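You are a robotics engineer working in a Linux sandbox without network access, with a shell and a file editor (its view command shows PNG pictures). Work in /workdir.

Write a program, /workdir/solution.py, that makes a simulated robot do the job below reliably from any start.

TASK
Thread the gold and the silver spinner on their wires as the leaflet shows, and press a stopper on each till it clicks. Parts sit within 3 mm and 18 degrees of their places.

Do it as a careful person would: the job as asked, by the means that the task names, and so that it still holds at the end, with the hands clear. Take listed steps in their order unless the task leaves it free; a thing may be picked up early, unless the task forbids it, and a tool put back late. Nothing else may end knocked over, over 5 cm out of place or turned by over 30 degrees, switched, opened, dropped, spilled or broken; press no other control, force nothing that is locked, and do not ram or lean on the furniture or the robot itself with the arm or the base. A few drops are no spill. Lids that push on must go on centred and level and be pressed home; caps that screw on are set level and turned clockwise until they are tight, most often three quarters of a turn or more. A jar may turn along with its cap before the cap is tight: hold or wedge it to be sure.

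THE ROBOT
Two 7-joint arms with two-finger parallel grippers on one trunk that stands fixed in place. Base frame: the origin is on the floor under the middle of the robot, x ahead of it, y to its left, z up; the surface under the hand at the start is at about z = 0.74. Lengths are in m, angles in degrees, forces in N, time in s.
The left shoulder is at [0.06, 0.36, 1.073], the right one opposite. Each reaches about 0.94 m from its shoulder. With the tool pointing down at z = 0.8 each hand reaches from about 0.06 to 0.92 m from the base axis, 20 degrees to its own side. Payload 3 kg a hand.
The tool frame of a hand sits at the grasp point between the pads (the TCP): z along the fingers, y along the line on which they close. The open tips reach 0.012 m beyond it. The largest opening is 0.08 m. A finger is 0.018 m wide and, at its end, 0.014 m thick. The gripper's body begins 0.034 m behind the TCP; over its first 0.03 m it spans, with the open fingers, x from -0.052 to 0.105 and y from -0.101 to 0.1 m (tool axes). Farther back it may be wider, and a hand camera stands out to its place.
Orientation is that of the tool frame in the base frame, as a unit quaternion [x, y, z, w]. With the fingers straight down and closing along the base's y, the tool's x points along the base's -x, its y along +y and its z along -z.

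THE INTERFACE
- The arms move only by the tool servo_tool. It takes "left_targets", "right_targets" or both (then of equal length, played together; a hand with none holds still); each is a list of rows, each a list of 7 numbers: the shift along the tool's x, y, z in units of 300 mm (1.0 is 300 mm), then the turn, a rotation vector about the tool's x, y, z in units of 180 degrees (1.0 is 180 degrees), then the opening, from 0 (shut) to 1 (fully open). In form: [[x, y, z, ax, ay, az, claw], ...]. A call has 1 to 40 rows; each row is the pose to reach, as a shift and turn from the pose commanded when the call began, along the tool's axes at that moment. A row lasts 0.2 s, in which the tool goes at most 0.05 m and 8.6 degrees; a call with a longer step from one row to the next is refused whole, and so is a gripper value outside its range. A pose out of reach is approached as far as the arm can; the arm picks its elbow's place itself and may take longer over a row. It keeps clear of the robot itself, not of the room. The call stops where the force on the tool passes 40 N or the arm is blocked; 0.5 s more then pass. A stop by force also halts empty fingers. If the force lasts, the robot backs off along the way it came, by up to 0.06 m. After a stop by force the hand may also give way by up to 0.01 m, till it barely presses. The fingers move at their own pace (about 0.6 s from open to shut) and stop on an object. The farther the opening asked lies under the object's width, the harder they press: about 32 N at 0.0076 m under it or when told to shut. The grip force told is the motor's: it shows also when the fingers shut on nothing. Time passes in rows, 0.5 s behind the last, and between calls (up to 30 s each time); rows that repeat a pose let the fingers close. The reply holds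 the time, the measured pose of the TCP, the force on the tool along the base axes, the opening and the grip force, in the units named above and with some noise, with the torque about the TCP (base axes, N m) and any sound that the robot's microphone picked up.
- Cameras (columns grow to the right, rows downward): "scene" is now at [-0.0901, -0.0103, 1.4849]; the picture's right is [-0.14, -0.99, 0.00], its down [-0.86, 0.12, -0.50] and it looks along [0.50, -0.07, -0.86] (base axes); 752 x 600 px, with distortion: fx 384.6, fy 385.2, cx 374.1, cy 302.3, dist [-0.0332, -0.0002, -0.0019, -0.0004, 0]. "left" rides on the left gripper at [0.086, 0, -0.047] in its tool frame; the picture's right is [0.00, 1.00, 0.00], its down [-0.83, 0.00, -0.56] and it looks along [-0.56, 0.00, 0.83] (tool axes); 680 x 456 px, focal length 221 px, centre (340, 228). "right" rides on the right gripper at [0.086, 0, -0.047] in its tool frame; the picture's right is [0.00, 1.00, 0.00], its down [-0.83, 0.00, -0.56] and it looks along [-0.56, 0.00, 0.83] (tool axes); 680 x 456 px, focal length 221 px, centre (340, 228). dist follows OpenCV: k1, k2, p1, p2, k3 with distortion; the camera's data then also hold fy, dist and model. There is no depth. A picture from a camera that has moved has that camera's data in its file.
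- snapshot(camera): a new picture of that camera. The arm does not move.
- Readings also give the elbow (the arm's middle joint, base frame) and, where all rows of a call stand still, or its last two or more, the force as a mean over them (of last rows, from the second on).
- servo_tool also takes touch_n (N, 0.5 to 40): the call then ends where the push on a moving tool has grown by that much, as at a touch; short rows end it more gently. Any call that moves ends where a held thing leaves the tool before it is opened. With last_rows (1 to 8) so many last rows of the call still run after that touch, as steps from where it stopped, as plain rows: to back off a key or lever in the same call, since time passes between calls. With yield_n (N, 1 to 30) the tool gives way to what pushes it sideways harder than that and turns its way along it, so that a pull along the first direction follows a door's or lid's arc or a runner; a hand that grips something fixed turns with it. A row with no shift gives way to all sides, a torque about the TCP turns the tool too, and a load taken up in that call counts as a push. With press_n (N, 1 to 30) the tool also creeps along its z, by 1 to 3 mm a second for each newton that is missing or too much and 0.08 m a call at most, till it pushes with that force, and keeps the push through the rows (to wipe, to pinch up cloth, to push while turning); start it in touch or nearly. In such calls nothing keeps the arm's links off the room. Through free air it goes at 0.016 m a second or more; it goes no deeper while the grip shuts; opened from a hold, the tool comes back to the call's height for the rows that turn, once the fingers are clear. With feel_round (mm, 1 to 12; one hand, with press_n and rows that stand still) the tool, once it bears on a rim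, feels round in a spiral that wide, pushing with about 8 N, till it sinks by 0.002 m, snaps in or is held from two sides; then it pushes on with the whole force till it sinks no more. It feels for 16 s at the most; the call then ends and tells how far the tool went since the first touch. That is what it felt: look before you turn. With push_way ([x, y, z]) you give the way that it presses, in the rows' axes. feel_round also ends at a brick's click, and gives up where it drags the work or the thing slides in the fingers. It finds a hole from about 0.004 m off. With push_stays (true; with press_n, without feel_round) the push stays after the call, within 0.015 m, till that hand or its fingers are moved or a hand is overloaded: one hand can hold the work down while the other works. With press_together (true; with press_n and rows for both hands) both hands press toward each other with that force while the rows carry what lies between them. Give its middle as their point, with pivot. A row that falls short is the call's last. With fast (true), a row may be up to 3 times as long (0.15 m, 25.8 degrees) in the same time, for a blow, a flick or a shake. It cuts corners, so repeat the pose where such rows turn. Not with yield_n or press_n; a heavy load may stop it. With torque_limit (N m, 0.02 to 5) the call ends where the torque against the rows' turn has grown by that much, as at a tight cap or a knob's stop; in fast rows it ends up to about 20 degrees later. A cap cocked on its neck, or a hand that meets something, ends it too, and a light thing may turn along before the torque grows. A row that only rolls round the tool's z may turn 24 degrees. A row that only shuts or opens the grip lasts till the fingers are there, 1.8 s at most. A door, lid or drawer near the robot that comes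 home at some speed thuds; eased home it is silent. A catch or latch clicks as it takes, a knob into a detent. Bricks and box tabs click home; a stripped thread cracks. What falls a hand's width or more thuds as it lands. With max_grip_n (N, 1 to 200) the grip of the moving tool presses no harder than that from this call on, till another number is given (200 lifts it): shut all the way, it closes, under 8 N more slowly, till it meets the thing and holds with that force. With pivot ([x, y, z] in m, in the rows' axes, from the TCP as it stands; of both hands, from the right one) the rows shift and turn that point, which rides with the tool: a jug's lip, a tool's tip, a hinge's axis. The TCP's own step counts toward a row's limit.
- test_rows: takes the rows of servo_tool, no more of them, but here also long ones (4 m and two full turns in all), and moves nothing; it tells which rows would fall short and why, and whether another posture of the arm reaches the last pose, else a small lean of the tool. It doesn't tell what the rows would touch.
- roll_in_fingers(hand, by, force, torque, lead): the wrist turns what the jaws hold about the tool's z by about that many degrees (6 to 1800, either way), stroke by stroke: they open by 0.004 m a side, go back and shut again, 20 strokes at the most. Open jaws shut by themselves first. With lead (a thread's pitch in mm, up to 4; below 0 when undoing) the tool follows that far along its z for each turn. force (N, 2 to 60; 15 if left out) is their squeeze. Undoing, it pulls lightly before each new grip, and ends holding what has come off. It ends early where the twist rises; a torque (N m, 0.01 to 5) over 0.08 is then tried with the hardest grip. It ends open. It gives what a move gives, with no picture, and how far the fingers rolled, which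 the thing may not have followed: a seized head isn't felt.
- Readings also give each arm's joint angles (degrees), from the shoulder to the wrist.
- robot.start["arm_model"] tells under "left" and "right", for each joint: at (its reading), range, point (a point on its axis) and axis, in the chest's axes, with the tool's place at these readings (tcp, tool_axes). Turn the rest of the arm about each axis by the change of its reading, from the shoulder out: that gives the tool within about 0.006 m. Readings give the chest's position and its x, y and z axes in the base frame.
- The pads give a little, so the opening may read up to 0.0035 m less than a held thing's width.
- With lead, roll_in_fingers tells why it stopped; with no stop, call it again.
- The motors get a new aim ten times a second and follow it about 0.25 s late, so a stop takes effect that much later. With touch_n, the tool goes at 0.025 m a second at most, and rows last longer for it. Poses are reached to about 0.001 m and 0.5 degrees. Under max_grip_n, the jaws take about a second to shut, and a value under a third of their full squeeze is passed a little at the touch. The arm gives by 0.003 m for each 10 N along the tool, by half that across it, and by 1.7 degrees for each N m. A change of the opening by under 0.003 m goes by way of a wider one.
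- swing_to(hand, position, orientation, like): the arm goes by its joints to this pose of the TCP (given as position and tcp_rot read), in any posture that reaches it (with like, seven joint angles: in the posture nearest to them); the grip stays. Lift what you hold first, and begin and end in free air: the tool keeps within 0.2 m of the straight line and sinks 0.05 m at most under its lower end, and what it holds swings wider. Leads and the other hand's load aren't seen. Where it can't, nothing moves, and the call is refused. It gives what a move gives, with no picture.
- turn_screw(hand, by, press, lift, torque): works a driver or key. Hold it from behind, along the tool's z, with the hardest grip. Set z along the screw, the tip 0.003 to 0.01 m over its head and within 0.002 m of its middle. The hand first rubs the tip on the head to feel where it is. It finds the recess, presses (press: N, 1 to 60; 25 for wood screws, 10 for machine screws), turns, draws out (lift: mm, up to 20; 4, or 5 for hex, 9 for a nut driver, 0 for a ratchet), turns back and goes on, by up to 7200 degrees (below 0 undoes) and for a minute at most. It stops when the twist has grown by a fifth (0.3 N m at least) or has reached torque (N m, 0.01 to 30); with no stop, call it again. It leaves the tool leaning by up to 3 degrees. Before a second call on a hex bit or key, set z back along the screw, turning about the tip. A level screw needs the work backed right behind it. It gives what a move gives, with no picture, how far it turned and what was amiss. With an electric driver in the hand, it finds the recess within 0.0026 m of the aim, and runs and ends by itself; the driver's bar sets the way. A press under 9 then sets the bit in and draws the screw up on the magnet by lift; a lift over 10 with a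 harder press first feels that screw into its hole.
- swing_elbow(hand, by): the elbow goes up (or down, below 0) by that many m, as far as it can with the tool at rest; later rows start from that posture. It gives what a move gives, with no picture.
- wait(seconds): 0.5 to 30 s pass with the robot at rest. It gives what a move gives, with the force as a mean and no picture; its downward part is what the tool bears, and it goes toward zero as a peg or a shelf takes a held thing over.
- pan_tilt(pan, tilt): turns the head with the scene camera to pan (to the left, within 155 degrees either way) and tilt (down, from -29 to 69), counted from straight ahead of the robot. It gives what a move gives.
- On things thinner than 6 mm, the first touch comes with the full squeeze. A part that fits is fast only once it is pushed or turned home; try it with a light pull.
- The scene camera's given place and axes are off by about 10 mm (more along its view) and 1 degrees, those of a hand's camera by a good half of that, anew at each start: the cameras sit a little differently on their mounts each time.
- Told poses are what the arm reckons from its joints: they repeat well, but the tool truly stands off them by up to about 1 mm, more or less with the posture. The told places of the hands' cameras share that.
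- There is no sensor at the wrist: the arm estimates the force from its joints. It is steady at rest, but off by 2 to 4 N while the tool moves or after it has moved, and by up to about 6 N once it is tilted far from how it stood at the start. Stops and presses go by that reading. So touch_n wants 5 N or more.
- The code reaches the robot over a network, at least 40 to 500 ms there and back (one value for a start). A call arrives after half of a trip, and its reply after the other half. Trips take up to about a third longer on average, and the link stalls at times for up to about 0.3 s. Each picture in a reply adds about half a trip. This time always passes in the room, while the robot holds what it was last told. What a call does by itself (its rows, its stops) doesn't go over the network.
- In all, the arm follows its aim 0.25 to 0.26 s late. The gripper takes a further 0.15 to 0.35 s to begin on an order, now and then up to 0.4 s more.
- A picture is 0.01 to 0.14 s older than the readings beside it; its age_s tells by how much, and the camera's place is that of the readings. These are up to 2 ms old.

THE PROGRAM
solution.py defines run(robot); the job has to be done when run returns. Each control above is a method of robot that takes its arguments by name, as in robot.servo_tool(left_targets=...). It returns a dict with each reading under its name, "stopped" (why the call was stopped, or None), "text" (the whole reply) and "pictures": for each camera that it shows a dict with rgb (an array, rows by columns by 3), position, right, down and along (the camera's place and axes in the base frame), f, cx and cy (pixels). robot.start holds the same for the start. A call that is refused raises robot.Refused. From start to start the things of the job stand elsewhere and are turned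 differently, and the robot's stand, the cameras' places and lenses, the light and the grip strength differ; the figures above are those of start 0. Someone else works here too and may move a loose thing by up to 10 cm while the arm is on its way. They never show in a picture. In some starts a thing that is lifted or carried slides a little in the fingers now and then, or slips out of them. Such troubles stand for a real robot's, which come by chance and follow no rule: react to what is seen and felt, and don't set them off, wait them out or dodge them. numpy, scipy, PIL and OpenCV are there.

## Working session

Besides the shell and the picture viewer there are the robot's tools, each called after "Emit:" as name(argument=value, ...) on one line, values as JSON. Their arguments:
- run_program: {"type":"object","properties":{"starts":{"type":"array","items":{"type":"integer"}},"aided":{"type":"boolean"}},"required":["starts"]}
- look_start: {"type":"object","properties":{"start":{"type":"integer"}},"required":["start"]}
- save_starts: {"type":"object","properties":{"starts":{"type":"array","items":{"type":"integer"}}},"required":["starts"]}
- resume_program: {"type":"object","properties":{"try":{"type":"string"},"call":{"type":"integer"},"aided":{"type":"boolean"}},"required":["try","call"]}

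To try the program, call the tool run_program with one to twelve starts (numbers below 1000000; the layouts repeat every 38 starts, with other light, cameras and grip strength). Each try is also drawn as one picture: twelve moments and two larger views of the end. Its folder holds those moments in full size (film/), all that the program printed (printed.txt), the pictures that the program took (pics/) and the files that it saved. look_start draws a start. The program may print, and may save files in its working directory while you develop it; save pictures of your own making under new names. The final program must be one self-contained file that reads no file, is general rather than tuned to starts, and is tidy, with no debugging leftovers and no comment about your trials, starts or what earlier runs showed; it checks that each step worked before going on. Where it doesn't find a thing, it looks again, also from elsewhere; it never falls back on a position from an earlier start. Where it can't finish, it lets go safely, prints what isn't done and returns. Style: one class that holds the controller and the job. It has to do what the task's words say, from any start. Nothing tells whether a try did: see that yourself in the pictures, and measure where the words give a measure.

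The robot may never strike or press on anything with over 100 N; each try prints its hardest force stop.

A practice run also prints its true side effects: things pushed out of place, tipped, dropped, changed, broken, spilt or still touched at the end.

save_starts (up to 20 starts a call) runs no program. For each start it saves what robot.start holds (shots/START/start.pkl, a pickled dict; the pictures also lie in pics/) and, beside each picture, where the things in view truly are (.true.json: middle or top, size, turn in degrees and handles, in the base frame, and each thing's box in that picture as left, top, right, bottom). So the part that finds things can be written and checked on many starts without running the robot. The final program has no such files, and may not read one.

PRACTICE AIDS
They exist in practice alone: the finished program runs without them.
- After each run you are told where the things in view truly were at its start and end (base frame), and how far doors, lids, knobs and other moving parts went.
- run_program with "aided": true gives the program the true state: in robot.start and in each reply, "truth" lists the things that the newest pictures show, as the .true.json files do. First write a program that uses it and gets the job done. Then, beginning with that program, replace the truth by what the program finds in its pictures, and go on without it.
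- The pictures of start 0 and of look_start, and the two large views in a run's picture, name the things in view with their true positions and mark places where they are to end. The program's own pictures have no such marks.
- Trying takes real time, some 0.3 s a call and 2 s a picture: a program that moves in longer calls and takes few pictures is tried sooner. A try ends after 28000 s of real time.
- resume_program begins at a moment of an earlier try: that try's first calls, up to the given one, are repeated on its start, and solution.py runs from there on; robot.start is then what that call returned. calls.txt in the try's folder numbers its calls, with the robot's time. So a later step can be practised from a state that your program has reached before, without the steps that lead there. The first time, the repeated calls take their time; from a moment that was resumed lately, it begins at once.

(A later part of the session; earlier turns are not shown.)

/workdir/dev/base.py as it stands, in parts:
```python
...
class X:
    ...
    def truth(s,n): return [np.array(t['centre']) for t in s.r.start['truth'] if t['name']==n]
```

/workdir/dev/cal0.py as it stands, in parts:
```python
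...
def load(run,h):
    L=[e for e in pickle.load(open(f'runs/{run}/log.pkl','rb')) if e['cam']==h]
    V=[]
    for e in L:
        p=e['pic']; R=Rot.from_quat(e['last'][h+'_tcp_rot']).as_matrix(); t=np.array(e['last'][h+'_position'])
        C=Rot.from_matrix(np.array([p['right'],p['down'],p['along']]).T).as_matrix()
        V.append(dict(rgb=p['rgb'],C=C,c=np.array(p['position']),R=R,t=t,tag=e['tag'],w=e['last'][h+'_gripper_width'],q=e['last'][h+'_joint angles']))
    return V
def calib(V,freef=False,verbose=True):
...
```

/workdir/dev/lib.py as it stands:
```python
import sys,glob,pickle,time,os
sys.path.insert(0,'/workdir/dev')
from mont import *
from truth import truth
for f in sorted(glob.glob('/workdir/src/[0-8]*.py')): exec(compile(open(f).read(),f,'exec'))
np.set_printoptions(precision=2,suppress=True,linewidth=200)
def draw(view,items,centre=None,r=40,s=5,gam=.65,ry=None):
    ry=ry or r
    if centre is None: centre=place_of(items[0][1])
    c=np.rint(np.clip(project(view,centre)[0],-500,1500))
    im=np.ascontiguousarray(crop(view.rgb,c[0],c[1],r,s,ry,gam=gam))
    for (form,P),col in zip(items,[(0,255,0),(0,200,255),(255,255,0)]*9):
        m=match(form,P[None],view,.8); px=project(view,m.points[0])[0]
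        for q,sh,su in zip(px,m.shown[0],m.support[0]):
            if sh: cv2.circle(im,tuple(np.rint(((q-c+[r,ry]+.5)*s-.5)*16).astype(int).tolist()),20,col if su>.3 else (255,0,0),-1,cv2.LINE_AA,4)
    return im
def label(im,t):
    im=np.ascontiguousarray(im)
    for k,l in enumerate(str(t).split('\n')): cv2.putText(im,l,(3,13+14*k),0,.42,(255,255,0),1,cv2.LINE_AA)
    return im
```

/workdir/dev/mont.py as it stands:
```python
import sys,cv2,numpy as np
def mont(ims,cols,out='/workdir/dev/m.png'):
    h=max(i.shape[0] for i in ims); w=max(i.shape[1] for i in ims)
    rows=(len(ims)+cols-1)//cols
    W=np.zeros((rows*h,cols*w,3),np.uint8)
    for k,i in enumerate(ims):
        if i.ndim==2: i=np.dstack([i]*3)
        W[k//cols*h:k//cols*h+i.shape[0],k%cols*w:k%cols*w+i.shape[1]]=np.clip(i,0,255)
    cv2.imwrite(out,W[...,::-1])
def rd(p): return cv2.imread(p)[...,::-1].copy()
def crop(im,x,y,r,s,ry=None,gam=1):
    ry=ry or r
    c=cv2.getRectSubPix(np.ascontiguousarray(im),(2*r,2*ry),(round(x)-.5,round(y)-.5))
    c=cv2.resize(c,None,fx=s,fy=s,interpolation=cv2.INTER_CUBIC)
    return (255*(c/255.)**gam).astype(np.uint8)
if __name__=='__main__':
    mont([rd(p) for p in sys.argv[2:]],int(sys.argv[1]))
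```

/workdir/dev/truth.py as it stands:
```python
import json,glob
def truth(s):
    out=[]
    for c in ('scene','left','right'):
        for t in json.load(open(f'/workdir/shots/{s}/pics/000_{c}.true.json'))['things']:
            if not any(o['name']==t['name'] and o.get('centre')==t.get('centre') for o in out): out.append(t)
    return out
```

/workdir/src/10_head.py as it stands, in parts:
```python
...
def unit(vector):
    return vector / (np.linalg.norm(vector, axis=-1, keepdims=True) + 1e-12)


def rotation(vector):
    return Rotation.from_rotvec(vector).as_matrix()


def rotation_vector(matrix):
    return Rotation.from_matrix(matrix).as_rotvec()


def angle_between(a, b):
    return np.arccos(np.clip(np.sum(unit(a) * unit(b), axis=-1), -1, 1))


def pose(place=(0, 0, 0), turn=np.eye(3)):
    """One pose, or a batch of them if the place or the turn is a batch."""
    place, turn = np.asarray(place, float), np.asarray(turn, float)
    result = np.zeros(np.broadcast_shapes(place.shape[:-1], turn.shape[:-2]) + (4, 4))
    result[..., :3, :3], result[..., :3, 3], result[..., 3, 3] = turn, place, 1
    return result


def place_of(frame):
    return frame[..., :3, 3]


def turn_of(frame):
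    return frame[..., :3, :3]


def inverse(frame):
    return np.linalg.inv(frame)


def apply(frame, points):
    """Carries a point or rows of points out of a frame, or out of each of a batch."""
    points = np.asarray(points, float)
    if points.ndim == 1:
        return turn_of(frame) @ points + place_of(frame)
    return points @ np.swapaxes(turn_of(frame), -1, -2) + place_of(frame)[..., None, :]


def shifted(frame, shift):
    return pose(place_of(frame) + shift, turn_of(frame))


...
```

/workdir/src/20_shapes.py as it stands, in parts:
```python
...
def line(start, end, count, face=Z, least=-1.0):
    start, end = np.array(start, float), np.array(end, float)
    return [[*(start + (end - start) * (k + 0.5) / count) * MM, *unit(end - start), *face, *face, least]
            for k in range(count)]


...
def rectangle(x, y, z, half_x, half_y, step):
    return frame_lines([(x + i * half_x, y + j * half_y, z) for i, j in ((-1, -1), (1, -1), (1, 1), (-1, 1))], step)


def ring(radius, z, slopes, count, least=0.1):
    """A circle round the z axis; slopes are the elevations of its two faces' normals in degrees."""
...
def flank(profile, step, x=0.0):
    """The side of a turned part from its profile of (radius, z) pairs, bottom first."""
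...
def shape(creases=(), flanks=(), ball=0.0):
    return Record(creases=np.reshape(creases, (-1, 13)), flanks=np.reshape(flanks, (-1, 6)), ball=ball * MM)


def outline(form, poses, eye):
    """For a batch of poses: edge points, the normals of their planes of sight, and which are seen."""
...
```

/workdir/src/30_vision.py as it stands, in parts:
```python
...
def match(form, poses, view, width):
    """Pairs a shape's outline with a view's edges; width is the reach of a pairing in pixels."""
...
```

```bash
cd /workdir; cat > dev/jig0.py <<'E'
from lib import *
import cal0
def mk(rgb,cam):
    h=np.ones((456,680),bool); h[3:-3,3:-3]=0
    return Record(rgb=rgb,camera=cam,f=220.8,centre=np.array([339.5,227.5]),hidden=h,edges=None)
def pads(w,q=(8.8,9.08,9.68,-5.34,8.15,-5.34)):
    hx,back,tip,rear,back2,rear2=q; rows=[]
    for s in (-1,1):
        y=lambda d:s*(w/2+d)
        rows+=line((hx,y(2),tip),(hx,y(7),tip),5)+line((hx,y(back),7.5),(hx,y(back),-4),8)+line((7,y(back2),rear),(-7,y(back2),rear),6)+line((-hx,y(2),rear2),(-hx,y(7),rear2),5)
    return shape(rows)
def jig(q):
    lx,ly,lz,hx,hy,wx,r=q
    return shape(rectangle(-lx,ly,lz,hx,hy,5)+rectangle(lx,ly,lz,hx,hy,5),flank([(r,55),(r,141)],4,-wx)+flank([(r,55),(r,141)],4,wx))
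q0=np.array([55,-25,25,33,10,55,1.])
if __name__=='__main__':
 for s in (22,34):
  t=[t for t in truth(s) if t['name']=='spinner jig'][0]
  for h in ('right','left'):
    V=cal0.load(f'007_start{s}',h); x,P,M=cal0.calib(V)
    told=[pose(v['c'],v['C']) for v in V]
    E=lambda x:pose(x[:3]*1e-3,rotation(x[3:6]*DEG))
    W=[mk(v['rgb'],c@E(x)) for v,c in zip(V,told)]
    J,sc=fit(jig(q0),pose([*t['centre'][:2],.74],rotation(Z*t['yaw']*DEG)),W,[.01]*3+[.01,.01,.1])
    q=q0.copy(); x=x.copy(); x0=x.copy()
    for it in range(8):
        A=[]
        for w,c in zip(W,told):
            w.camera=c@E(x); m=match(jig(q),J[None],w,1.0); p=m.pull[0]; pts=m.points[0]
            Jj=np.c_[p*1e-3,np.cross(pts-place_of(J),p)*DEG]
            Jc=-np.c_[p@turn_of(w.camera)*1e-3,np.cross(pts-place_of(w.camera),p)@turn_of(w.camera)*DEG]
            Jq=np.array([((outline(jig(q+d),J[None],place_of(w.camera))[0][0]-pts)*p).sum(1) for d in np.eye(7)]).T
            A.append(np.c_[Jj,Jc,Jq,m.miss[0]]*m.support[0][:,None]**.5)
        A=np.vstack(A); A[:,14]=0; d=np.linalg.lstsq(A[:,:-1],A[:,-1],rcond=None)[0]
        J=pose(place_of(J)+d[:3]*1e-3,rotation(d[3:6]*DEG)@turn_of(J)); x+=d[6:12]; q+=d[12:]
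    print(s,h,'jig',place_of(J)*1e3,rotation_vector(turn_of(J))/DEG,t['centre'],'cam',x,'q',q)
    mount=pose(P,M)@inverse(E(x0))@E(x)
    pv=[Record(**{**vars(w),'camera':mount}) for w in W[:4]]
    print('  pads',place_of(fit(pads(V[0]['w']*1e3),pose(),pv,[.01]*3+[0,0,0],reach=4)[0])*1e3)
    print(np.array([place_of(fit(jig(q),J,[w],[.01]*3+[0,0,0],reach=1.5)[0])-place_of(J) for w in W]).T*1e3)
E
time python3 dev/jig0.py
```

```text
13 1166 rms 0.40 [ -2.01 -12.12 -16.86   0.19   0.58   0.11] sd [0.15 3.39 6.31 0.03 0.01 0.02] cam in tool [105.19  -2.32 -54.01]Traceback (most recent call last):
  File "/workdir/dev/jig0.py", line 32, in <module>
    Jq=np.array([((outline(jig(q+d),J[None],place_of(w.camera))[0][0]-pts)*p).sum(1) for d in np.eye(7)]).T
                   ~~~~~~~~~~~~~~~~~~~~~~~~~~~~~~~~~~~~~~~~~~~~~~~~~~^~~~
ValueError: operands could not be broadcast together with shapes (160,3) (156,3) 

real	0m8.489s
user	0m9.474s
sys	0m0.570s
```

```bash
cd /workdir; python3 - <<'E'
s=open('dev/jig0.py').read()
s=s.replace("jig(q+d),J[None],place_of(w.camera))[0][0]-pts)*p)","jig(q+d*.01),J[None],place_of(w.camera))[0][0]-pts)*p*100)")
s=s.replace("    W=[mk(","    x00=x.copy(); o=place_of(fit(pads(V[0]['w']*1e3),pose(np.outer(np.linspace(-.4,.4,41),P)),[mk(V[0]['rgb'],pose(P,M))],[.01]*3+[0,0,0],reach=4)[0]); x[:3]-=M.T@o*1e3\n    W=[mk(")
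s=s.replace("x0=x.copy()\n","x0=x00\n")
open('dev/jig0.py','w').write(s)
E
time python3 dev/jig0.py
```

```text
13 1166 rms 0.40 [ -2.01 -12.12 -16.86   0.19   0.58   0.11] sd [0.15 3.39 6.31 0.03 0.01 0.02] cam in tool [105.19  -2.32 -54.01]
22 right jig [653.1  -25.35 573.75] [ 0.84  0.07 16.9 ] [0.651, -0.026, 0.811] cam [  -3.28  -63.28 -112.48    0.21    0.5     0.21] q [118.08 -55.56  25.    69.43  21.03 117.98   2.41]
  pads [-4.57 -3.51  8.  ]
[[-2.05 -2.81 -2.2  -2.68 -1.77 -0.46  0.08 -0.04  1.91  2.44  2.27  1.98  1.46]
 [ 1.71 -0.42 -0.02  0.16 -1.91 -2.46 -1.44 -2.84 -2.19 -0.19  0.21  2.51 -3.37]
 [ 1.53  0.79  2.6   0.54  1.98  2.01  4.67 -0.13  1.48  1.31  3.2   1.13  2.57]]
13 532 rms 0.42 [ -2.04 -17.53 -29.19   0.04  -0.23   0.11] sd [0.14 4.11 7.65 0.04 0.02 0.03] cam in tool [116.53  -2.72 -62.  ]
22 left jig [649.85 -26.45 732.59] [-0.   -0.02 16.9 ] [0.651, -0.026, 0.811] cam [-1.22 -5.45 -6.47  0.05 -0.34  0.1 ] q [ 58.05 -26.79  25.    33.99  10.15  57.97   0.95]
  pads [ 5.24 -0.46 -3.26]
[[ 0.67  1.02  0.37  0.83  0.72  0.15 -0.23 -0.08 -0.49 -0.97 -0.54 -0.26 -0.43]
 [ 0.94  0.17 -0.25  0.01 -0.64 -0.71 -0.73 -1.1  -0.83 -0.05  0.02  0.55 -0.69]
 [-0.35 -0.14 -1.35 -0.02 -0.24 -0.72 -0.21 -0.09 -0.89 -0.51 -1.39 -0.38 -0.47]]
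13 991 rms 0.39 [-1.62  0.02 -1.35  0.13 -0.47 -0.57] sd [0.1  2.26 4.55 0.03 0.01 0.02] cam in tool [ 86.15  -1.77 -47.91]
34 right jig [584.83  11.35 735.95] [  -0.03    0.09 -168.29] [0.584, 0.011, 0.811] cam [-1.83  1.06 -0.84  0.25 -0.42 -0.57] q [ 56.6  -25.98  25.    33.23   9.98  56.59   0.98]
  pads [ 2.48 -0.27 -1.47]
[[-0.12  0.48 -0.07  0.04  0.35  0.13  0.05 -0.01 -0.4  -0.09 -0.48  0.05 -0.21]
 [ 0.1   0.16 -0.05 -0.02 -0.04  0.05 -0.24 -0.06  0.22  0.14 -0.08 -0.17  0.  ]
 [ 0.04 -0.77  0.46 -0.09 -0.1   0.08  0.01 -0.01  0.   -0.   -0.54  0.32  0.24]]
13 920 rms 0.39 [  4.93 -13.25 -40.95  -0.14  -0.1   -0.9 ] sd [ 0.55  6.03 13.54  0.03  0.01  0.02] cam in tool [119.59   4.22 -74.25]
34 left jig [581.84  10.34 654.33] [  -0.08    0.09 -168.23] [0.584, 0.011, 0.811] cam [  5.4  -15.45 -47.6   -0.05  -0.13  -0.92] q [ 88.09 -40.58  25.    51.63  15.58  88.1    1.62]
  pads [ 3.75 -2.41 -0.69]
[[ 0.14  0.34  0.43  0.6   0.18 -0.01  0.38 -0.06 -0.06 -0.35 -0.22 -0.52 -0.22]
 [ 0.58 -0.2  -0.25  0.06 -0.37 -0.25 -0.2  -0.52 -0.27  0.17  0.17  0.59 -0.32]
 [-0.08 -0.39 -0.73 -0.5  -0.49 -0.21 -0.01 -0.22  0.12 -0.8  -2.02 -0.47  0.05]]
real	0m28.963s
user	0m35.392s
sys	0m0.835s
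```

```bash
cd /workdir; python3 - <<'E'
s=open('dev/jig0.py').read()
s=s.replace(" for s in (22,34):"," for run,s in eval(sys.argv[1]):").replace("cal0.load(f'007_start{s}',h); x,P,M=cal0.calib(V)","cal0.load(f'{run}_start{s}',h)[:11 if run=='006' else 13]; x,P,M=cal0.calib(V,verbose=run=='006')")
s=s.replace("o=place_of(fit(pads(V[0]['w']*1e3),pose(np.outer(np.linspace(-.4,.4,41),P)),","o=place_of(fit(pads(V[0]['w']*1e3),pose(np.outer(np.linspace(-.5,.5,41),P)),")
s=s.replace("A[:,14]=0;","A[:,14]=0; A[:,12:19]*=run=='006';")
s=s.replace("q0=np.array([55,-25,25,33,10,55,1.])","q0=np.array([55,-25.5,25.2,32.5,9.8,55,1.])")
open('dev/jig0.py','w').write(s)
E
python3 dev/jig0.py "[('006',s) for s in (0,6,29)]+[('007',22),('007',34)]"
```

```text
11 311 rms 0.37 [-0.07  5.51  2.22  0.06  0.02 -0.  ] sd [0.14 0.18 0.25 0.03 0.03 0.02] cam in tool [ 80.41   0.3  -48.17]
0 right jig [454.73 -42.26 739.66] [-0.14  0.01 -6.81] [0.456, -0.042, 0.811] cam [-0.16  6.05  2.35  0.18  0.03  0.02] q [ 55.03 -25.37  25.2   32.28   9.81  55.     0.96]
  pads [ 0.99  0.35 -0.16]
[[ 0.03  0.12  0.16  0.48 -0.18  0.01  0.26  0.   -0.2   0.05  0.01]
 [-1.2  -0.79 -0.61 -0.87  0.06  0.01  0.07 -0.01  0.03  0.04 -0.03]
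 [ 0.85  0.28  0.33  1.16  0.55 -0.11 -0.25  0.29  0.19 -0.17  0.44]]
11 407 rms 0.35 [ -4.2    1.64 -12.62   0.35   0.6   -0.23] sd [0.21 0.29 0.3  0.05 0.03 0.01] cam in tool [ 90.84  -3.59 -59.21]
0 left jig [457.19 -41.91 740.54] [-0.15 -0.   -6.76] [0.456, -0.042, 0.811] cam [ -4.31   0.47 -12.27   0.18   0.66  -0.25] q [ 55.03 -25.29  25.2   32.31   9.77  55.     1.07]
  pads [ 0.04  0.53 -1.09]
[[ 0.26  0.   -0.23 -0.11  0.09  0.22 -0.08 -0.02 -0.13  0.02  0.04]
 [-0.01  0.   -1.94  0.01 -0.23 -0.78 -0.21 -0.02  0.15 -0.09  0.12]
 [ 0.06  0.    2.86 -0.05 -0.46 -2.73 -0.41 -0.17  0.05 -0.08  0.49]]
11 303 rms 0.35 [1.21 3.14 5.22 0.28 0.21 0.73] sd [0.22 0.27 0.29 0.04 0.04 0.02] cam in tool [ 79.66   1.02 -44.41]
6 right jig [623.07  10.77 739.55] [  0.04  -0.01 102.72] [0.622, 0.011, 0.811] cam [0.94 2.7  5.68 0.23 0.25 0.73] q [ 54.98 -25.48  25.2   32.22   9.62  54.98   0.98]
  pads [ 0.09 -0.16  0.27]
[[-0.51 -0.22 -0.12  0.04  0.1   0.18 -0.35 -0.07  0.08  0.03  0.02]
 [-1.24 -0.68 -0.01 -0.3   0.08  0.08 -0.25 -0.03  0.4  -0.03  0.  ]
 [ 0.75  0.53  0.24  0.34 -0.31 -0.03  0.5   0.2  -0.78 -0.19  0.1 ]]
11 465 rms 0.36 [ 2.96 -3.98  0.71  0.35  0.28 -0.21] sd [0.16 0.22 0.26 0.03 0.03 0.02] cam in tool [ 89.61   2.46 -44.8 ]
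6 left jig [620.6   10.73 740.39] [ -0.01   0.16 102.66] [0.622, 0.011, 0.811] cam [ 3.11 -4.14  0.86  0.32  0.25 -0.18] q [ 54.92 -25.55  25.2   32.28   9.7   54.97   1.04]
  pads [ 1.32 -0.47 -0.2 ]
[[-0.06  0.15  0.07 -0.17  0.03 -0.05 -0.16  0.09  0.05  0.12  0.09]
 [-0.11  0.37  1.19  0.23  0.08  0.08  0.1   0.1   0.05 -0.08 -0.14]
 [-0.09  0.39  1.13  0.82  0.04  0.08  0.47 -0.07 -0.26 -0.19 -0.11]]
11 185 rms 0.35 [ 1.73 -3.8  -6.44  0.57  0.05 -0.17] sd [0.27 0.33 0.34 0.05 0.05 0.02] cam in tool [ 91.96   1.85 -50.28]
29 right jig [593.84  66.74 739.95] [   0.2     0.18 -126.17] [0.593, 0.066, 0.811] cam [ 1.5  -3.05 -7.24  0.66  0.09 -0.21] q [ 54.85 -25.38  25.2   32.09   9.59  54.91   0.97]
  pads [-0.27  0.23  0.17]
[[-0.56  0.    0.    0.29  0.17  0.09  0.15  0.01  0.02 -0.09  0.15]
 [ 0.03  0.    0.   -2.44  0.6   0.4   0.46 -0.02 -0.12  0.13 -0.04]
 [-0.04  0.    0.    1.76 -0.55 -1.64 -0.46 -0.17  0.28 -0.09 -0.11]]
11 668 rms 0.38 [ 6.17  2.15  2.57  0.3  -0.38 -0.04] sd [0.11 0.26 0.23 0.04 0.02 0.02] cam in tool [ 82.89   5.44 -46.56]
29 left jig [592.06  66.92 740.74] [  -0.01    0.18 -126.11] [0.593, 0.066, 0.811] cam [ 6.21  2.74  2.1   0.38 -0.37 -0.02] q [ 55.01 -25.29  25.2   32.33   9.82  54.96   1.08]
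  pads [ 0.37 -0.63 -1.02]
[[-0.   -0.05  0.02  0.11 -0.39 -0.07  0.22 -0.04 -0.04 -0.06 -0.24]
 [ 0.29  1.56 -0.31 -0.06  0.11 -0.03 -0.14 -0.   -0.14  0.03 -0.17]
 [ 0.73  1.19 -0.77 -0.73 -0.68  0.23  0.08  0.13  0.29 -0.27 -0.66]]
22 right jig [652.55 -26.29 739.09] [ 0.09 -0.04 16.99] [0.651, -0.026, 0.811] cam [-1.78 -5.56 -5.75  0.27  0.61  0.15] q [ 55.  -25.5  25.2  32.5   9.8  55.    1. ]
  pads [ 0.15 -0.42  0.61]
[[ 0.11  0.17 -0.09  0.44  0.13 -0.   -0.06 -0.04  0.07 -0.    0.29 -0.19  0.12]
 [-0.1  -0.16 -0.04  0.03  0.38  0.18 -0.01 -0.16 -0.02 -0.19  0.18  0.37 -0.16]
 [-0.06 -0.2  -0.43  0.43 -0.07  0.19  1.17 -0.09 -0.31  0.15  0.36 -0.49  0.31]]
22 left jig [649.8  -26.4  740.01] [ 0.02 -0.01 16.9 ] [0.651, -0.026, 0.811] cam [-1.16 -2.7  -1.79  0.11 -0.34  0.1 ] q [ 55.  -25.5  25.2  32.5   9.8  55.    1. ]
  pads [ 0.39 -0.41 -0.84]
[[ 0.08  0.12 -0.19 -0.11  0.06  0.13 -0.21 -0.12  0.12 -0.09 -0.05  0.3  -0.1 ]
 [ 0.32  0.12 -0.21 -0.02 -0.07  0.22 -0.3  -0.07 -0.2   0.01  0.04 -0.11  0.14]
 [-0.06  0.2  -0.56  0.04  0.2  -0.18  0.27  0.15 -0.44 -0.17 -0.83  0.1   0.05]]
34 right jig [584.88  11.12 739.67] [  -0.01   -0.08 -168.27] [0.584, 0.011, 0.811] cam [-1.78  2.39  1.57  0.3  -0.42 -0.59] q [ 55.  -25.5  25.2  32.5   9.8  55.    1. ]
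  pads [ 0.07 -0.21 -0.15]
[[-0.21  0.37 -0.14 -0.03  0.26  0.13  0.02  0.   -0.3  -0.03 -0.4   0.11 -0.15]
 [ 0.18  0.13 -0.05 -0.02 -0.09 -0.04 -0.22 -0.16  0.18  0.15 -0.05 -0.13 -0.06]
 [ 0.23 -0.67  0.36 -0.14 -0.03  0.18 -0.2   0.07  0.09 -0.07 -0.71  0.34  0.3 ]]
34 left jig [582.16  10.06 740.54] [  -0.08    0.01 -168.18] [0.584, 0.011, 0.811] cam [ 3.24  6.98  3.11 -0.03 -0.08 -0.95] q [ 55.  -25.5  25.2  32.5   9.8  55.    1. ]
  pads [ 0.06 -0.48 -1.21]
[[-0.03 -0.06 -0.01 -0.07 -0.01  0.08  0.28  0.06  0.17 -0.33 -0.01 -0.52 -0.16]
 [ 0.17 -0.13 -0.13  0.03 -0.24  0.06  0.13  0.1  -0.09  0.13  0.07  0.45  0.03]
 [-0.13 -0.26 -0.25 -0.03 -0.04 -0.16  0.37  0.06  0.1  -0.38 -0.97 -0.69  0.13]]
```

```bash
cd /workdir; cat >> dev/lib.py <<'E'
def mk(rgb,cam):
    h=np.ones((456,680),bool); h[3:-3,3:-3]=0
    return Record(rgb=rgb,camera=cam,f=220.8,centre=np.array([339.5,227.5]),hidden=h,edges=None)
def fit_dims(maker,q,groups,sd,slack=[.01]*3+[.3]*3,widths=(2,2,1.5,1.5,1,1,.8,.8,.7,.7)):
    """groups: list of [pose, views]"""
    q=np.array(q,float); q0=q.copy(); n=len(q); sd=np.broadcast_to(sd,n)
    for wd in widths:
        H=np.diag(1/sd**2); b=-(q-q0)/sd**2; keep=[]
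        f=maker(q); fs=[maker(q+d*1e-3) for d in np.eye(n)]
        for g in groups:
            A=[]
            for v in g[1]:
                m=match(f,g[0][None],v,wd); p=m.pull[0]; pts=m.points[0]
                Jq=np.array([((outline(k,g[0][None],place_of(v.camera))[0][0]-pts)*p*1e3).sum(1) for k in fs]).T
                A.append(np.c_[p,np.cross(pts-place_of(g[0]),p),Jq,m.miss[0]]*m.support[0][:,None]**.5)
            A=np.vstack(A); N=A.T@A; Pi=np.linalg.inv(N[:6,:6]+np.diag(1/np.maximum(g[2] if len(g)>2 else slack,1e-6)**2))
            S=N[6:,6:]-N[6:,:6]@Pi@N[:6,6:]; H+=S[:-1,:-1]; b+=S[:-1,-1]; keep.append((Pi,N))
        d=np.linalg.solve(H,b); q+=d
        for g,(Pi,N) in zip(groups,keep):
            s=Pi@(N[:6,-1]-N[:6,6:-1]@d); g[0]=pose(place_of(g[0])+s[:3],rotation(s[3:])@turn_of(g[0]))
    print('q',q,'sd',np.sqrt(np.diag(np.linalg.inv(H)))*.4)
    return q
def tilt(P): return angle_between(P[:3,2],Z)/DEG
E
cat > dev/blade0.py <<'E'
from lib import *
x=np.array([-0.16,6.05,2.35,0.18,0.03,0.02])
L=pickle.load(open('runs/004_start0/log.pkl','rb'))
V=[mk(e['pic']['rgb'],pose(e['pic']['position'],Rotation.from_matrix(np.array([e['pic'][k] for k in ('right','down','along')]).T).as_matrix())@pose(x[:3]*1e-3,rotation(x[3:]*DEG))) for e in L][2:7]
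def blade(q):
    r,h,rc,x0,z0,x1,z1,W,b,c,bend,ri,d=q
    t=np.linspace(.25,2*np.pi-.25,41); s=(1-np.cos(t))/2
    e=np.array([x1-x0,0,z1-z0]); n=unit(np.cross(e,Y))
    P=np.array([x0,0,z0])+np.outer(s,e)+np.outer(W*np.sin(t)*(1+b*np.cos(t)+c*np.cos(t)**2),Y)+np.outer(bend*np.sin(t)**2,n)
    rows=[k for a,b_ in itertools.pairwise(P) for k in line(a,b_,1)]
    return shape(rows+ring(r,h,(0,90),14)+ring(r,-h,(0,-90),14)+ring(rc,h,(90,90),10,.3)+ring(ri,h-d,(90,90),8,.7),flank([(r,-4),(r,4)],2))
q=[4.5,5,2.8,8,2,30,-35,11.5,-.2,0,0,1.7,1]
R=rotation(Z*52*DEG)@rotation(-Y*40*DEG); P=pose(np.array([.668,-.095,.744])-R@[.013,0,-.015],R)
P,sc=fit(blade(q),P,V[:4],[.003]*3+[.1]*3,reach=5); g=[[P,V[:4]]]
q=fit_dims(blade,q,g,[1,1,1,3,3,3,3,2,.2,.2,2,1,1]); P=g[0][0]; print(place_of(P)*1e3,tilt(P),P[2,:3])
ims=[draw(v,[(blade(q),P)],apply(P,[.012,0,-.011]),r=60,s=4) for v in V[:4]]
def stop(q):
    r,rt,zc,zt,zb=q
    return shape(ring(rt,zt,(45,90),14)+ring(r,zc,(0,45),18)+ring(r,zb,(0,-90),18),flank([(r,-5),(r,4)],1.5))
q=[6,4.3,4.8,6.5,-6]; P,sc=fit(stop(q),pose([.754,-.103,.7465]),V[1:4],[.003]*3+[0]*3,reach=5); g=[[P,[V[0]]+V[2:4]]]
q=fit_dims(stop,q,g,[1,1,1,.01,1],[.01]*3+[0]*3); print(place_of(g[0][0])*1e3)
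ims+=[draw(v,[(stop(q),g[0][0])],r=40,s=6) for v in V[2:4]]
def bead(q):
    r,rc,zc,ri,zi=q
    return shape(ring(rc,zc,(90,90),12,.2)+ring(ri,zi,(90,90),10,.6),ball=r)
for q,c,vs in (([6,2.8,5.2,1.7,4.2],[.665,-.194,.760],[V[0],V[1],V[4],V[3]]),([8,2.8,7.4,1.7,6.4],[.757,-.04,.747],[V[0],V[1],V[3]])):
    P,sc=fit(bead(q),pose(c),vs,[.003]*3+[0]*3,reach=5); g=[[P,vs]]
    q=fit_dims(bead,q,g,1.,[.01]*3+[0]*3); print(place_of(g[0][0])*1e3)
    ims+=[draw(vs[-1],[(bead(q),g[0][0])],r=40,s=6)]
mont(ims,4)
E
python3 dev/blade0.py
```

```text
q [  3.91   5.41   3.82   8.53   0.99  32.07 -33.63  11.93  -0.23  -0.02  -0.03   1.47   0.91] sd [0.03 0.06 0.04 0.1  0.19 0.3  0.31 0.05 0.01 0.02 0.1  0.05 0.12]
[ 654.87 -110.48  746.48] 38.93623946083072 [0.63 0.   0.78]
q [ 5.97  4.08  4.36  6.5  -5.99] sd [0.03 0.04 0.07 0.   0.1 ]
[ 753.21 -102.72  746.35]
q [5.74 2.5  5.34 1.57 4.38] sd [0.01 0.03 0.04 0.03 0.05]
[ 663.83 -194.29  760.29]
q [7.63 2.39 7.35 1.7  6.4 ] sd [0.03 0.06 0.07 0.4  0.4 ]
[756.16 -39.51 747.33]
```

View /workdir/dev/m.png

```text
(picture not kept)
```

```bash
cd /workdir; cat > src/25_kit.py <<'E'
# ---------------------------------------------------------------- the kit and the hand

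def mouth(z, depth=1.0):
    """The chamfered end of a bore at height z."""
    side = np.sign(z)
    facing = (90 * side, 90 * side)
    return ring(2.5, z, facing, 10, least=0.25) + ring(1.5, z - side * depth, facing, 10, least=0.6)


def blade_rim(count):
    """The rim of the leaf, in millimetres from the middle of its sleeve."""
    angle = np.linspace(0.25, 2 * np.pi - 0.25, count)
    return ([8.55, 0, 1.1] + np.outer(1 - np.cos(angle), [12.0, 0, -17.15])
            + np.outer(11.93 * np.sin(angle) * (1 - 0.23 * np.cos(angle)), Y))


def pads_shape(opening):
    rows = []
    for side in (-1, 1):
        def at(x, back, z):
            return x, side * (opening / 2 / MM + back), z
        rows += (line(at(8.8, 2, 9.68), at(8.8, 7, 9.68), 5) + line(at(8.8, 9.08, 7.5), at(8.8, 9.08, -4), 8)
                 + line(at(7, 8.15, -5.34), at(-7, 8.15, -5.34), 6) + line(at(-8.8, 2, -5.34), at(-8.8, 7, -5.34), 5))
    return shape(rows)


WIRE_X, WIRE_TIP, CHUCK_TOP = 55 * MM, 143 * MM, 47 * MM
JIG_LABELS = [row for x in (-55, 55) for row in rectangle(x, -25.4, 25.2, 32.25, 9.72, 5)]
JIG_WIRES = [row for x in (-55, 55) for row in flank([(1, 55), (1, 141)], 4, x)]
JIG = shape(JIG_LABELS, JIG_WIRES)


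E
cat > dev/exp1.py <<'E'
def bead(r,h): return shape(mouth(h)+mouth(-h),ball=r-.25)
STOP=shape(ring(4.1,6.5,(45,90),14)+ring(6,4.4,(0,45),18)+ring(6,-6,(0,-90),18),flank([(6,-5),(6,4)],1.5))
def upright(yaw,pitch=0): return rotation(Z*yaw*DEG)@np.diag([-1.,1,-1])@rotation(Y*pitch*DEG)
import sys,pickle
np.set_printoptions(precision=2,suppress=True,linewidth=200)
class E:
    def __init__(s,robot): s.r=robot; s.last=robot.start; s.op={'left':.08,'right':.08}; s.log=[]; s.h='right'
    def tool(s): return pose(s.last[s.h+'_position'],Rotation.from_quat(s.last[s.h+'_tcp_rot']).as_matrix())
    def move(s,G=None,op=None,step=.045,hold=0,say=None,**kw):
        T=s.tool(); G=T if G is None else G
        if op is not None: s.op[s.h]=op
        D=inverse(T)@G; d=place_of(D); rv=rotation_vector(turn_of(D))
        n=max(1,int(np.ceil(np.linalg.norm(d)/step)),int(np.ceil(np.linalg.norm(rv)/DEG/8.4)))
        rows=[[*map(float,d*k/n/.3),*map(float,rv*k/n/np.pi),s.op[s.h]/.08] for k in range(1,n+1)]
        s.last=L=s.r.servo_tool(**{s.h+'_targets':rows+rows[-1:]*hold},**kw)
        if say or L['stopped']: print(say,'pos',place_of(s.tool())*1e3,'err',(place_of(s.tool())-place_of(G))*1e3,'w',L[s.h+'_gripper_width'],L[s.h+'_finger_force'],'F',L[s.h+'_wrist_force'],L['stopped'],{k:v for k,v in L.items() if not k.startswith(('left_','right_','chest','head','right joints','left joints')) and k not in('text','truth','pictures','stopped') or 'mean' in k},flush=True)
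    def by(s,d,**kw): s.move(shifted(s.tool(),np.array(d)*1e-3),**kw)
    def creep(s,G,**kw):
        for z in (.006,.003): s.move(shifted(G,Z*z))
        s.move(G,**kw)
    def look(s,tag):
        r=s.r.snapshot(camera=s.h); p=r['pictures'][s.h]; x=np.array([-0.16,6.05,2.35,0.18,0.03,0.02])
        h=np.ones((456,680),bool); h[3:-3,3:-3]=0
        cam=pose(p['position'],Rotation.from_matrix(np.array([p[k] for k in ('right','down','along')]).T).as_matrix())@pose(x[:3]*1e-3,rotation(x[3:]*DEG))
        s.log.append((tag,p['rgb'],cam,s.tool())); s.truth={t['name']:t for t in r['truth']}
        return Record(rgb=p['rgb'],camera=cam,f=220.8,centre=np.array([339.5,227.5]),hidden=h,edges=None)
    def pick(s,form,c,yaw,zg,grip=0):
        R=upright(yaw); c=np.array(c)
        s.move(pose([c[0],c[1],.93],R),op=.035); s.move(pose(c+[0,0,.04]-R[:,0]*.04,R)); a=s.look('a')
        s.move(pose(c+[0,0,.025],R)); b=s.look('b')
        P,sc=fit(form,pose(c),[a,b],[.003]*3+[0]*3,reach=5); print('part',place_of(P)*1e3,sc)
        s.creep(pose(place_of(P)-R@[.001,.0004,zg],R),say='down'); H=inverse(s.tool())@P
        s.move(op=grip,say='grip'); s.inhand(form,H,'gripped')
        s.by([0,0,20]); s.move(pose([c[0],c[1],.93],R),say='up'); s.inhand(form,H,'up'); return H
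    def inhand(s,form,H,tag):
        v=s.look(tag); T=s.tool(); a,sc=fit(form,T@H,[v],[.003,.003,0]+[0]*3); b,_=fit(form,T@H,[v],[.003]*3+[0]*3)
        print(tag,'prior',place_of(H)*1e3,'zfix',place_of(inverse(T)@a)*1e3,'free',place_of(inverse(T)@b)*1e3,'%.2f'%sc); return v
    def hover(s,form,H,half,yaw,off=(0,0)):
        R=upright(yaw)
        for k in range(2):
            tip=apply(s.J,[.055,0,.143]); G=pose(tip+Z*(half+.002)-R@place_of(H)+R@[off[0]*1e-3,off[1]*1e-3,0],R)
            if k==0:
                s.move(shifted(G,Z*.03)); s.move(shifted(G,Z*.01)); v=s.inhand(form,H,'hover')
                s.J,sc=fit(JIG,s.J,[v],[.003,.003,.0005,0,0,.02]); print('jig',place_of(s.J)*1e3,sc)
        s.creep(G,say='hover %s'%(off,),hold=2)
def run(robot):
    sys.stdout=open('out.txt','w'); s=E(robot)
    try:
        s.h='left'; s.move(pose([.45,.35,1.05],upright(0))); s.h='right'
        s.J=pose([.4547,-.0423,.7397],rotation(Z*-6.8*DEG))
        B=bead(8,7.4); H=s.pick(B,[.757,-.04,.7474],20,.006)
        for off in ((0,0),(1,0),(0,1.6),(-2.2,0),(0,0)):
            s.hover(B,H,.0074,20,off)
            for k in range(3): s.by([0,0,-3],step=.001,hold=2,touch_n=8,say='in')
            s.inhand(B,H,'in'); print(s.truth['green bead'],s.truth['spinner jig']['centre'])
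            s.by([0,0,12])
        s.by([0,0,-35],step=.003,touch_n=8,say='deep'); s.look('deep')
        s.by([3,0,0],step=.001,hold=2,say='side'); s.look('side'); print(s.truth['spinner jig']); s.by([-3,0,0],step=.001,hold=2,say='side')
        s.move(op=.035,say='open'); s.by([0,0,60]); s.look('done'); print(s.truth['green bead'])
        H=s.pick(STOP,[.754,-.103,.7465],20,.0068)
        s.hover(STOP,H,.0065,20)
        for k in range(11):
            s.by([0,0,-2],step=.001,hold=2,say='press')
            if k%2==0: s.inhand(STOP,H,'press')
            if s.last['stopped']: break
        s.move(op=.035,say='open'); s.by([0,0,30]); s.look('done'); print(s.r.snapshot(camera='right')['truth'])
        s.move(pose([.609,.069,.93],upright(90))); 
        for d,z in ((0,.8),(.04,.79),(.08,.79),(-.03,.77)):
            s.move(pose([.65,.069+d,z],upright(90))); s.look('body')
    finally:
        pickle.dump(s.log,open('log.pkl','wb')); sys.stdout.flush()
E
cat src/[0-3]*.py dev/exp1.py > solution.py
```

```text
(no output)
```

Emit:
run_program(starts=[0], aided=true)

```text
start 0: the program ran to its end; ended at 158 s after 126 calls; force stops 0; side effects: none; picture: runs/008_start0/film.png
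truly, at the start (base frame, m): spinner jig middle [0.456, -0.042, 0.811], turned -7.0 degrees; red bead middle [0.781, 0.016, 0.747], turned 127.0 degrees; brass spinner body middle [0.765, 0.305, 0.753], turned 5.0 degrees; yellow bead middle [0.684, 0.271, 0.755], turned -96.0 degrees; black bead middle [0.681, 0.143, 0.76], turned 88.0 degrees; gold spinner blade middle [0.462, 0.076, 0.744], turned 75.0 degrees; orange bead middle [0.613, 0.206, 0.76], turned 88.0 degrees; green bead middle [0.757, -0.04, 0.747], turned -20.0 degrees; nickel spinner body middle [0.609, 0.069, 0.753], turned -138.0 degrees; white bead middle [0.605, -0.407, 0.746], turned 70.0 degrees; blue bead middle [0.665, -0.194, 0.76], turned -83.0 degrees; silver spinner blade middle [0.668, -0.095, 0.744], turned 52.0 degrees; pink bead middle [0.602, -0.262, 0.76], turned -83.0 degrees; wire stopper middle [0.498, 0.045, 0.746], turned 5.0 degrees; wire stopper middle [0.754, -0.103, 0.746], turned 172.0 degrees; silver spinner board middle [0.627, -0.259, 0.769], turned -83.0 degrees
truly, at the end (base frame, m): spinner jig middle [0.456, -0.042, 0.811], turned -7.0 degrees; red bead middle [0.781, 0.016, 0.747], turned 127.0 degrees; brass spinner body middle [0.765, 0.305, 0.753], turned 5.0 degrees; yellow bead middle [0.684, 0.271, 0.755], turned -96.0 degrees; black bead middle [0.681, 0.143, 0.76], turned 88.0 degrees; gold spinner blade middle [0.462, 0.076, 0.744], turned 75.0 degrees; orange bead middle [0.613, 0.206, 0.76], turned 88.0 degrees; green bead middle [0.51, -0.048, 0.794], turned -5.0 degrees; nickel spinner body middle [0.609, 0.069, 0.753], turned -138.0 degrees; white bead middle [0.605, -0.407, 0.746], turned 70.0 degrees; blue bead middle [0.665, -0.194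, 0.76], turned -83.0 degrees; silver spinner blade middle [0.668, -0.095, 0.744], turned 52.0 degrees; pink bead middle [0.602, -0.262, 0.76], turned -83.0 degrees; wire stopper middle [0.498, 0.045, 0.746], turned 5.0 degrees; wire stopper middle [0.51, -0.049, 0.881], turned 179.0 degrees; gold spinner board middle [0.638, 0.205, 0.769], turned -92.0 degrees
```

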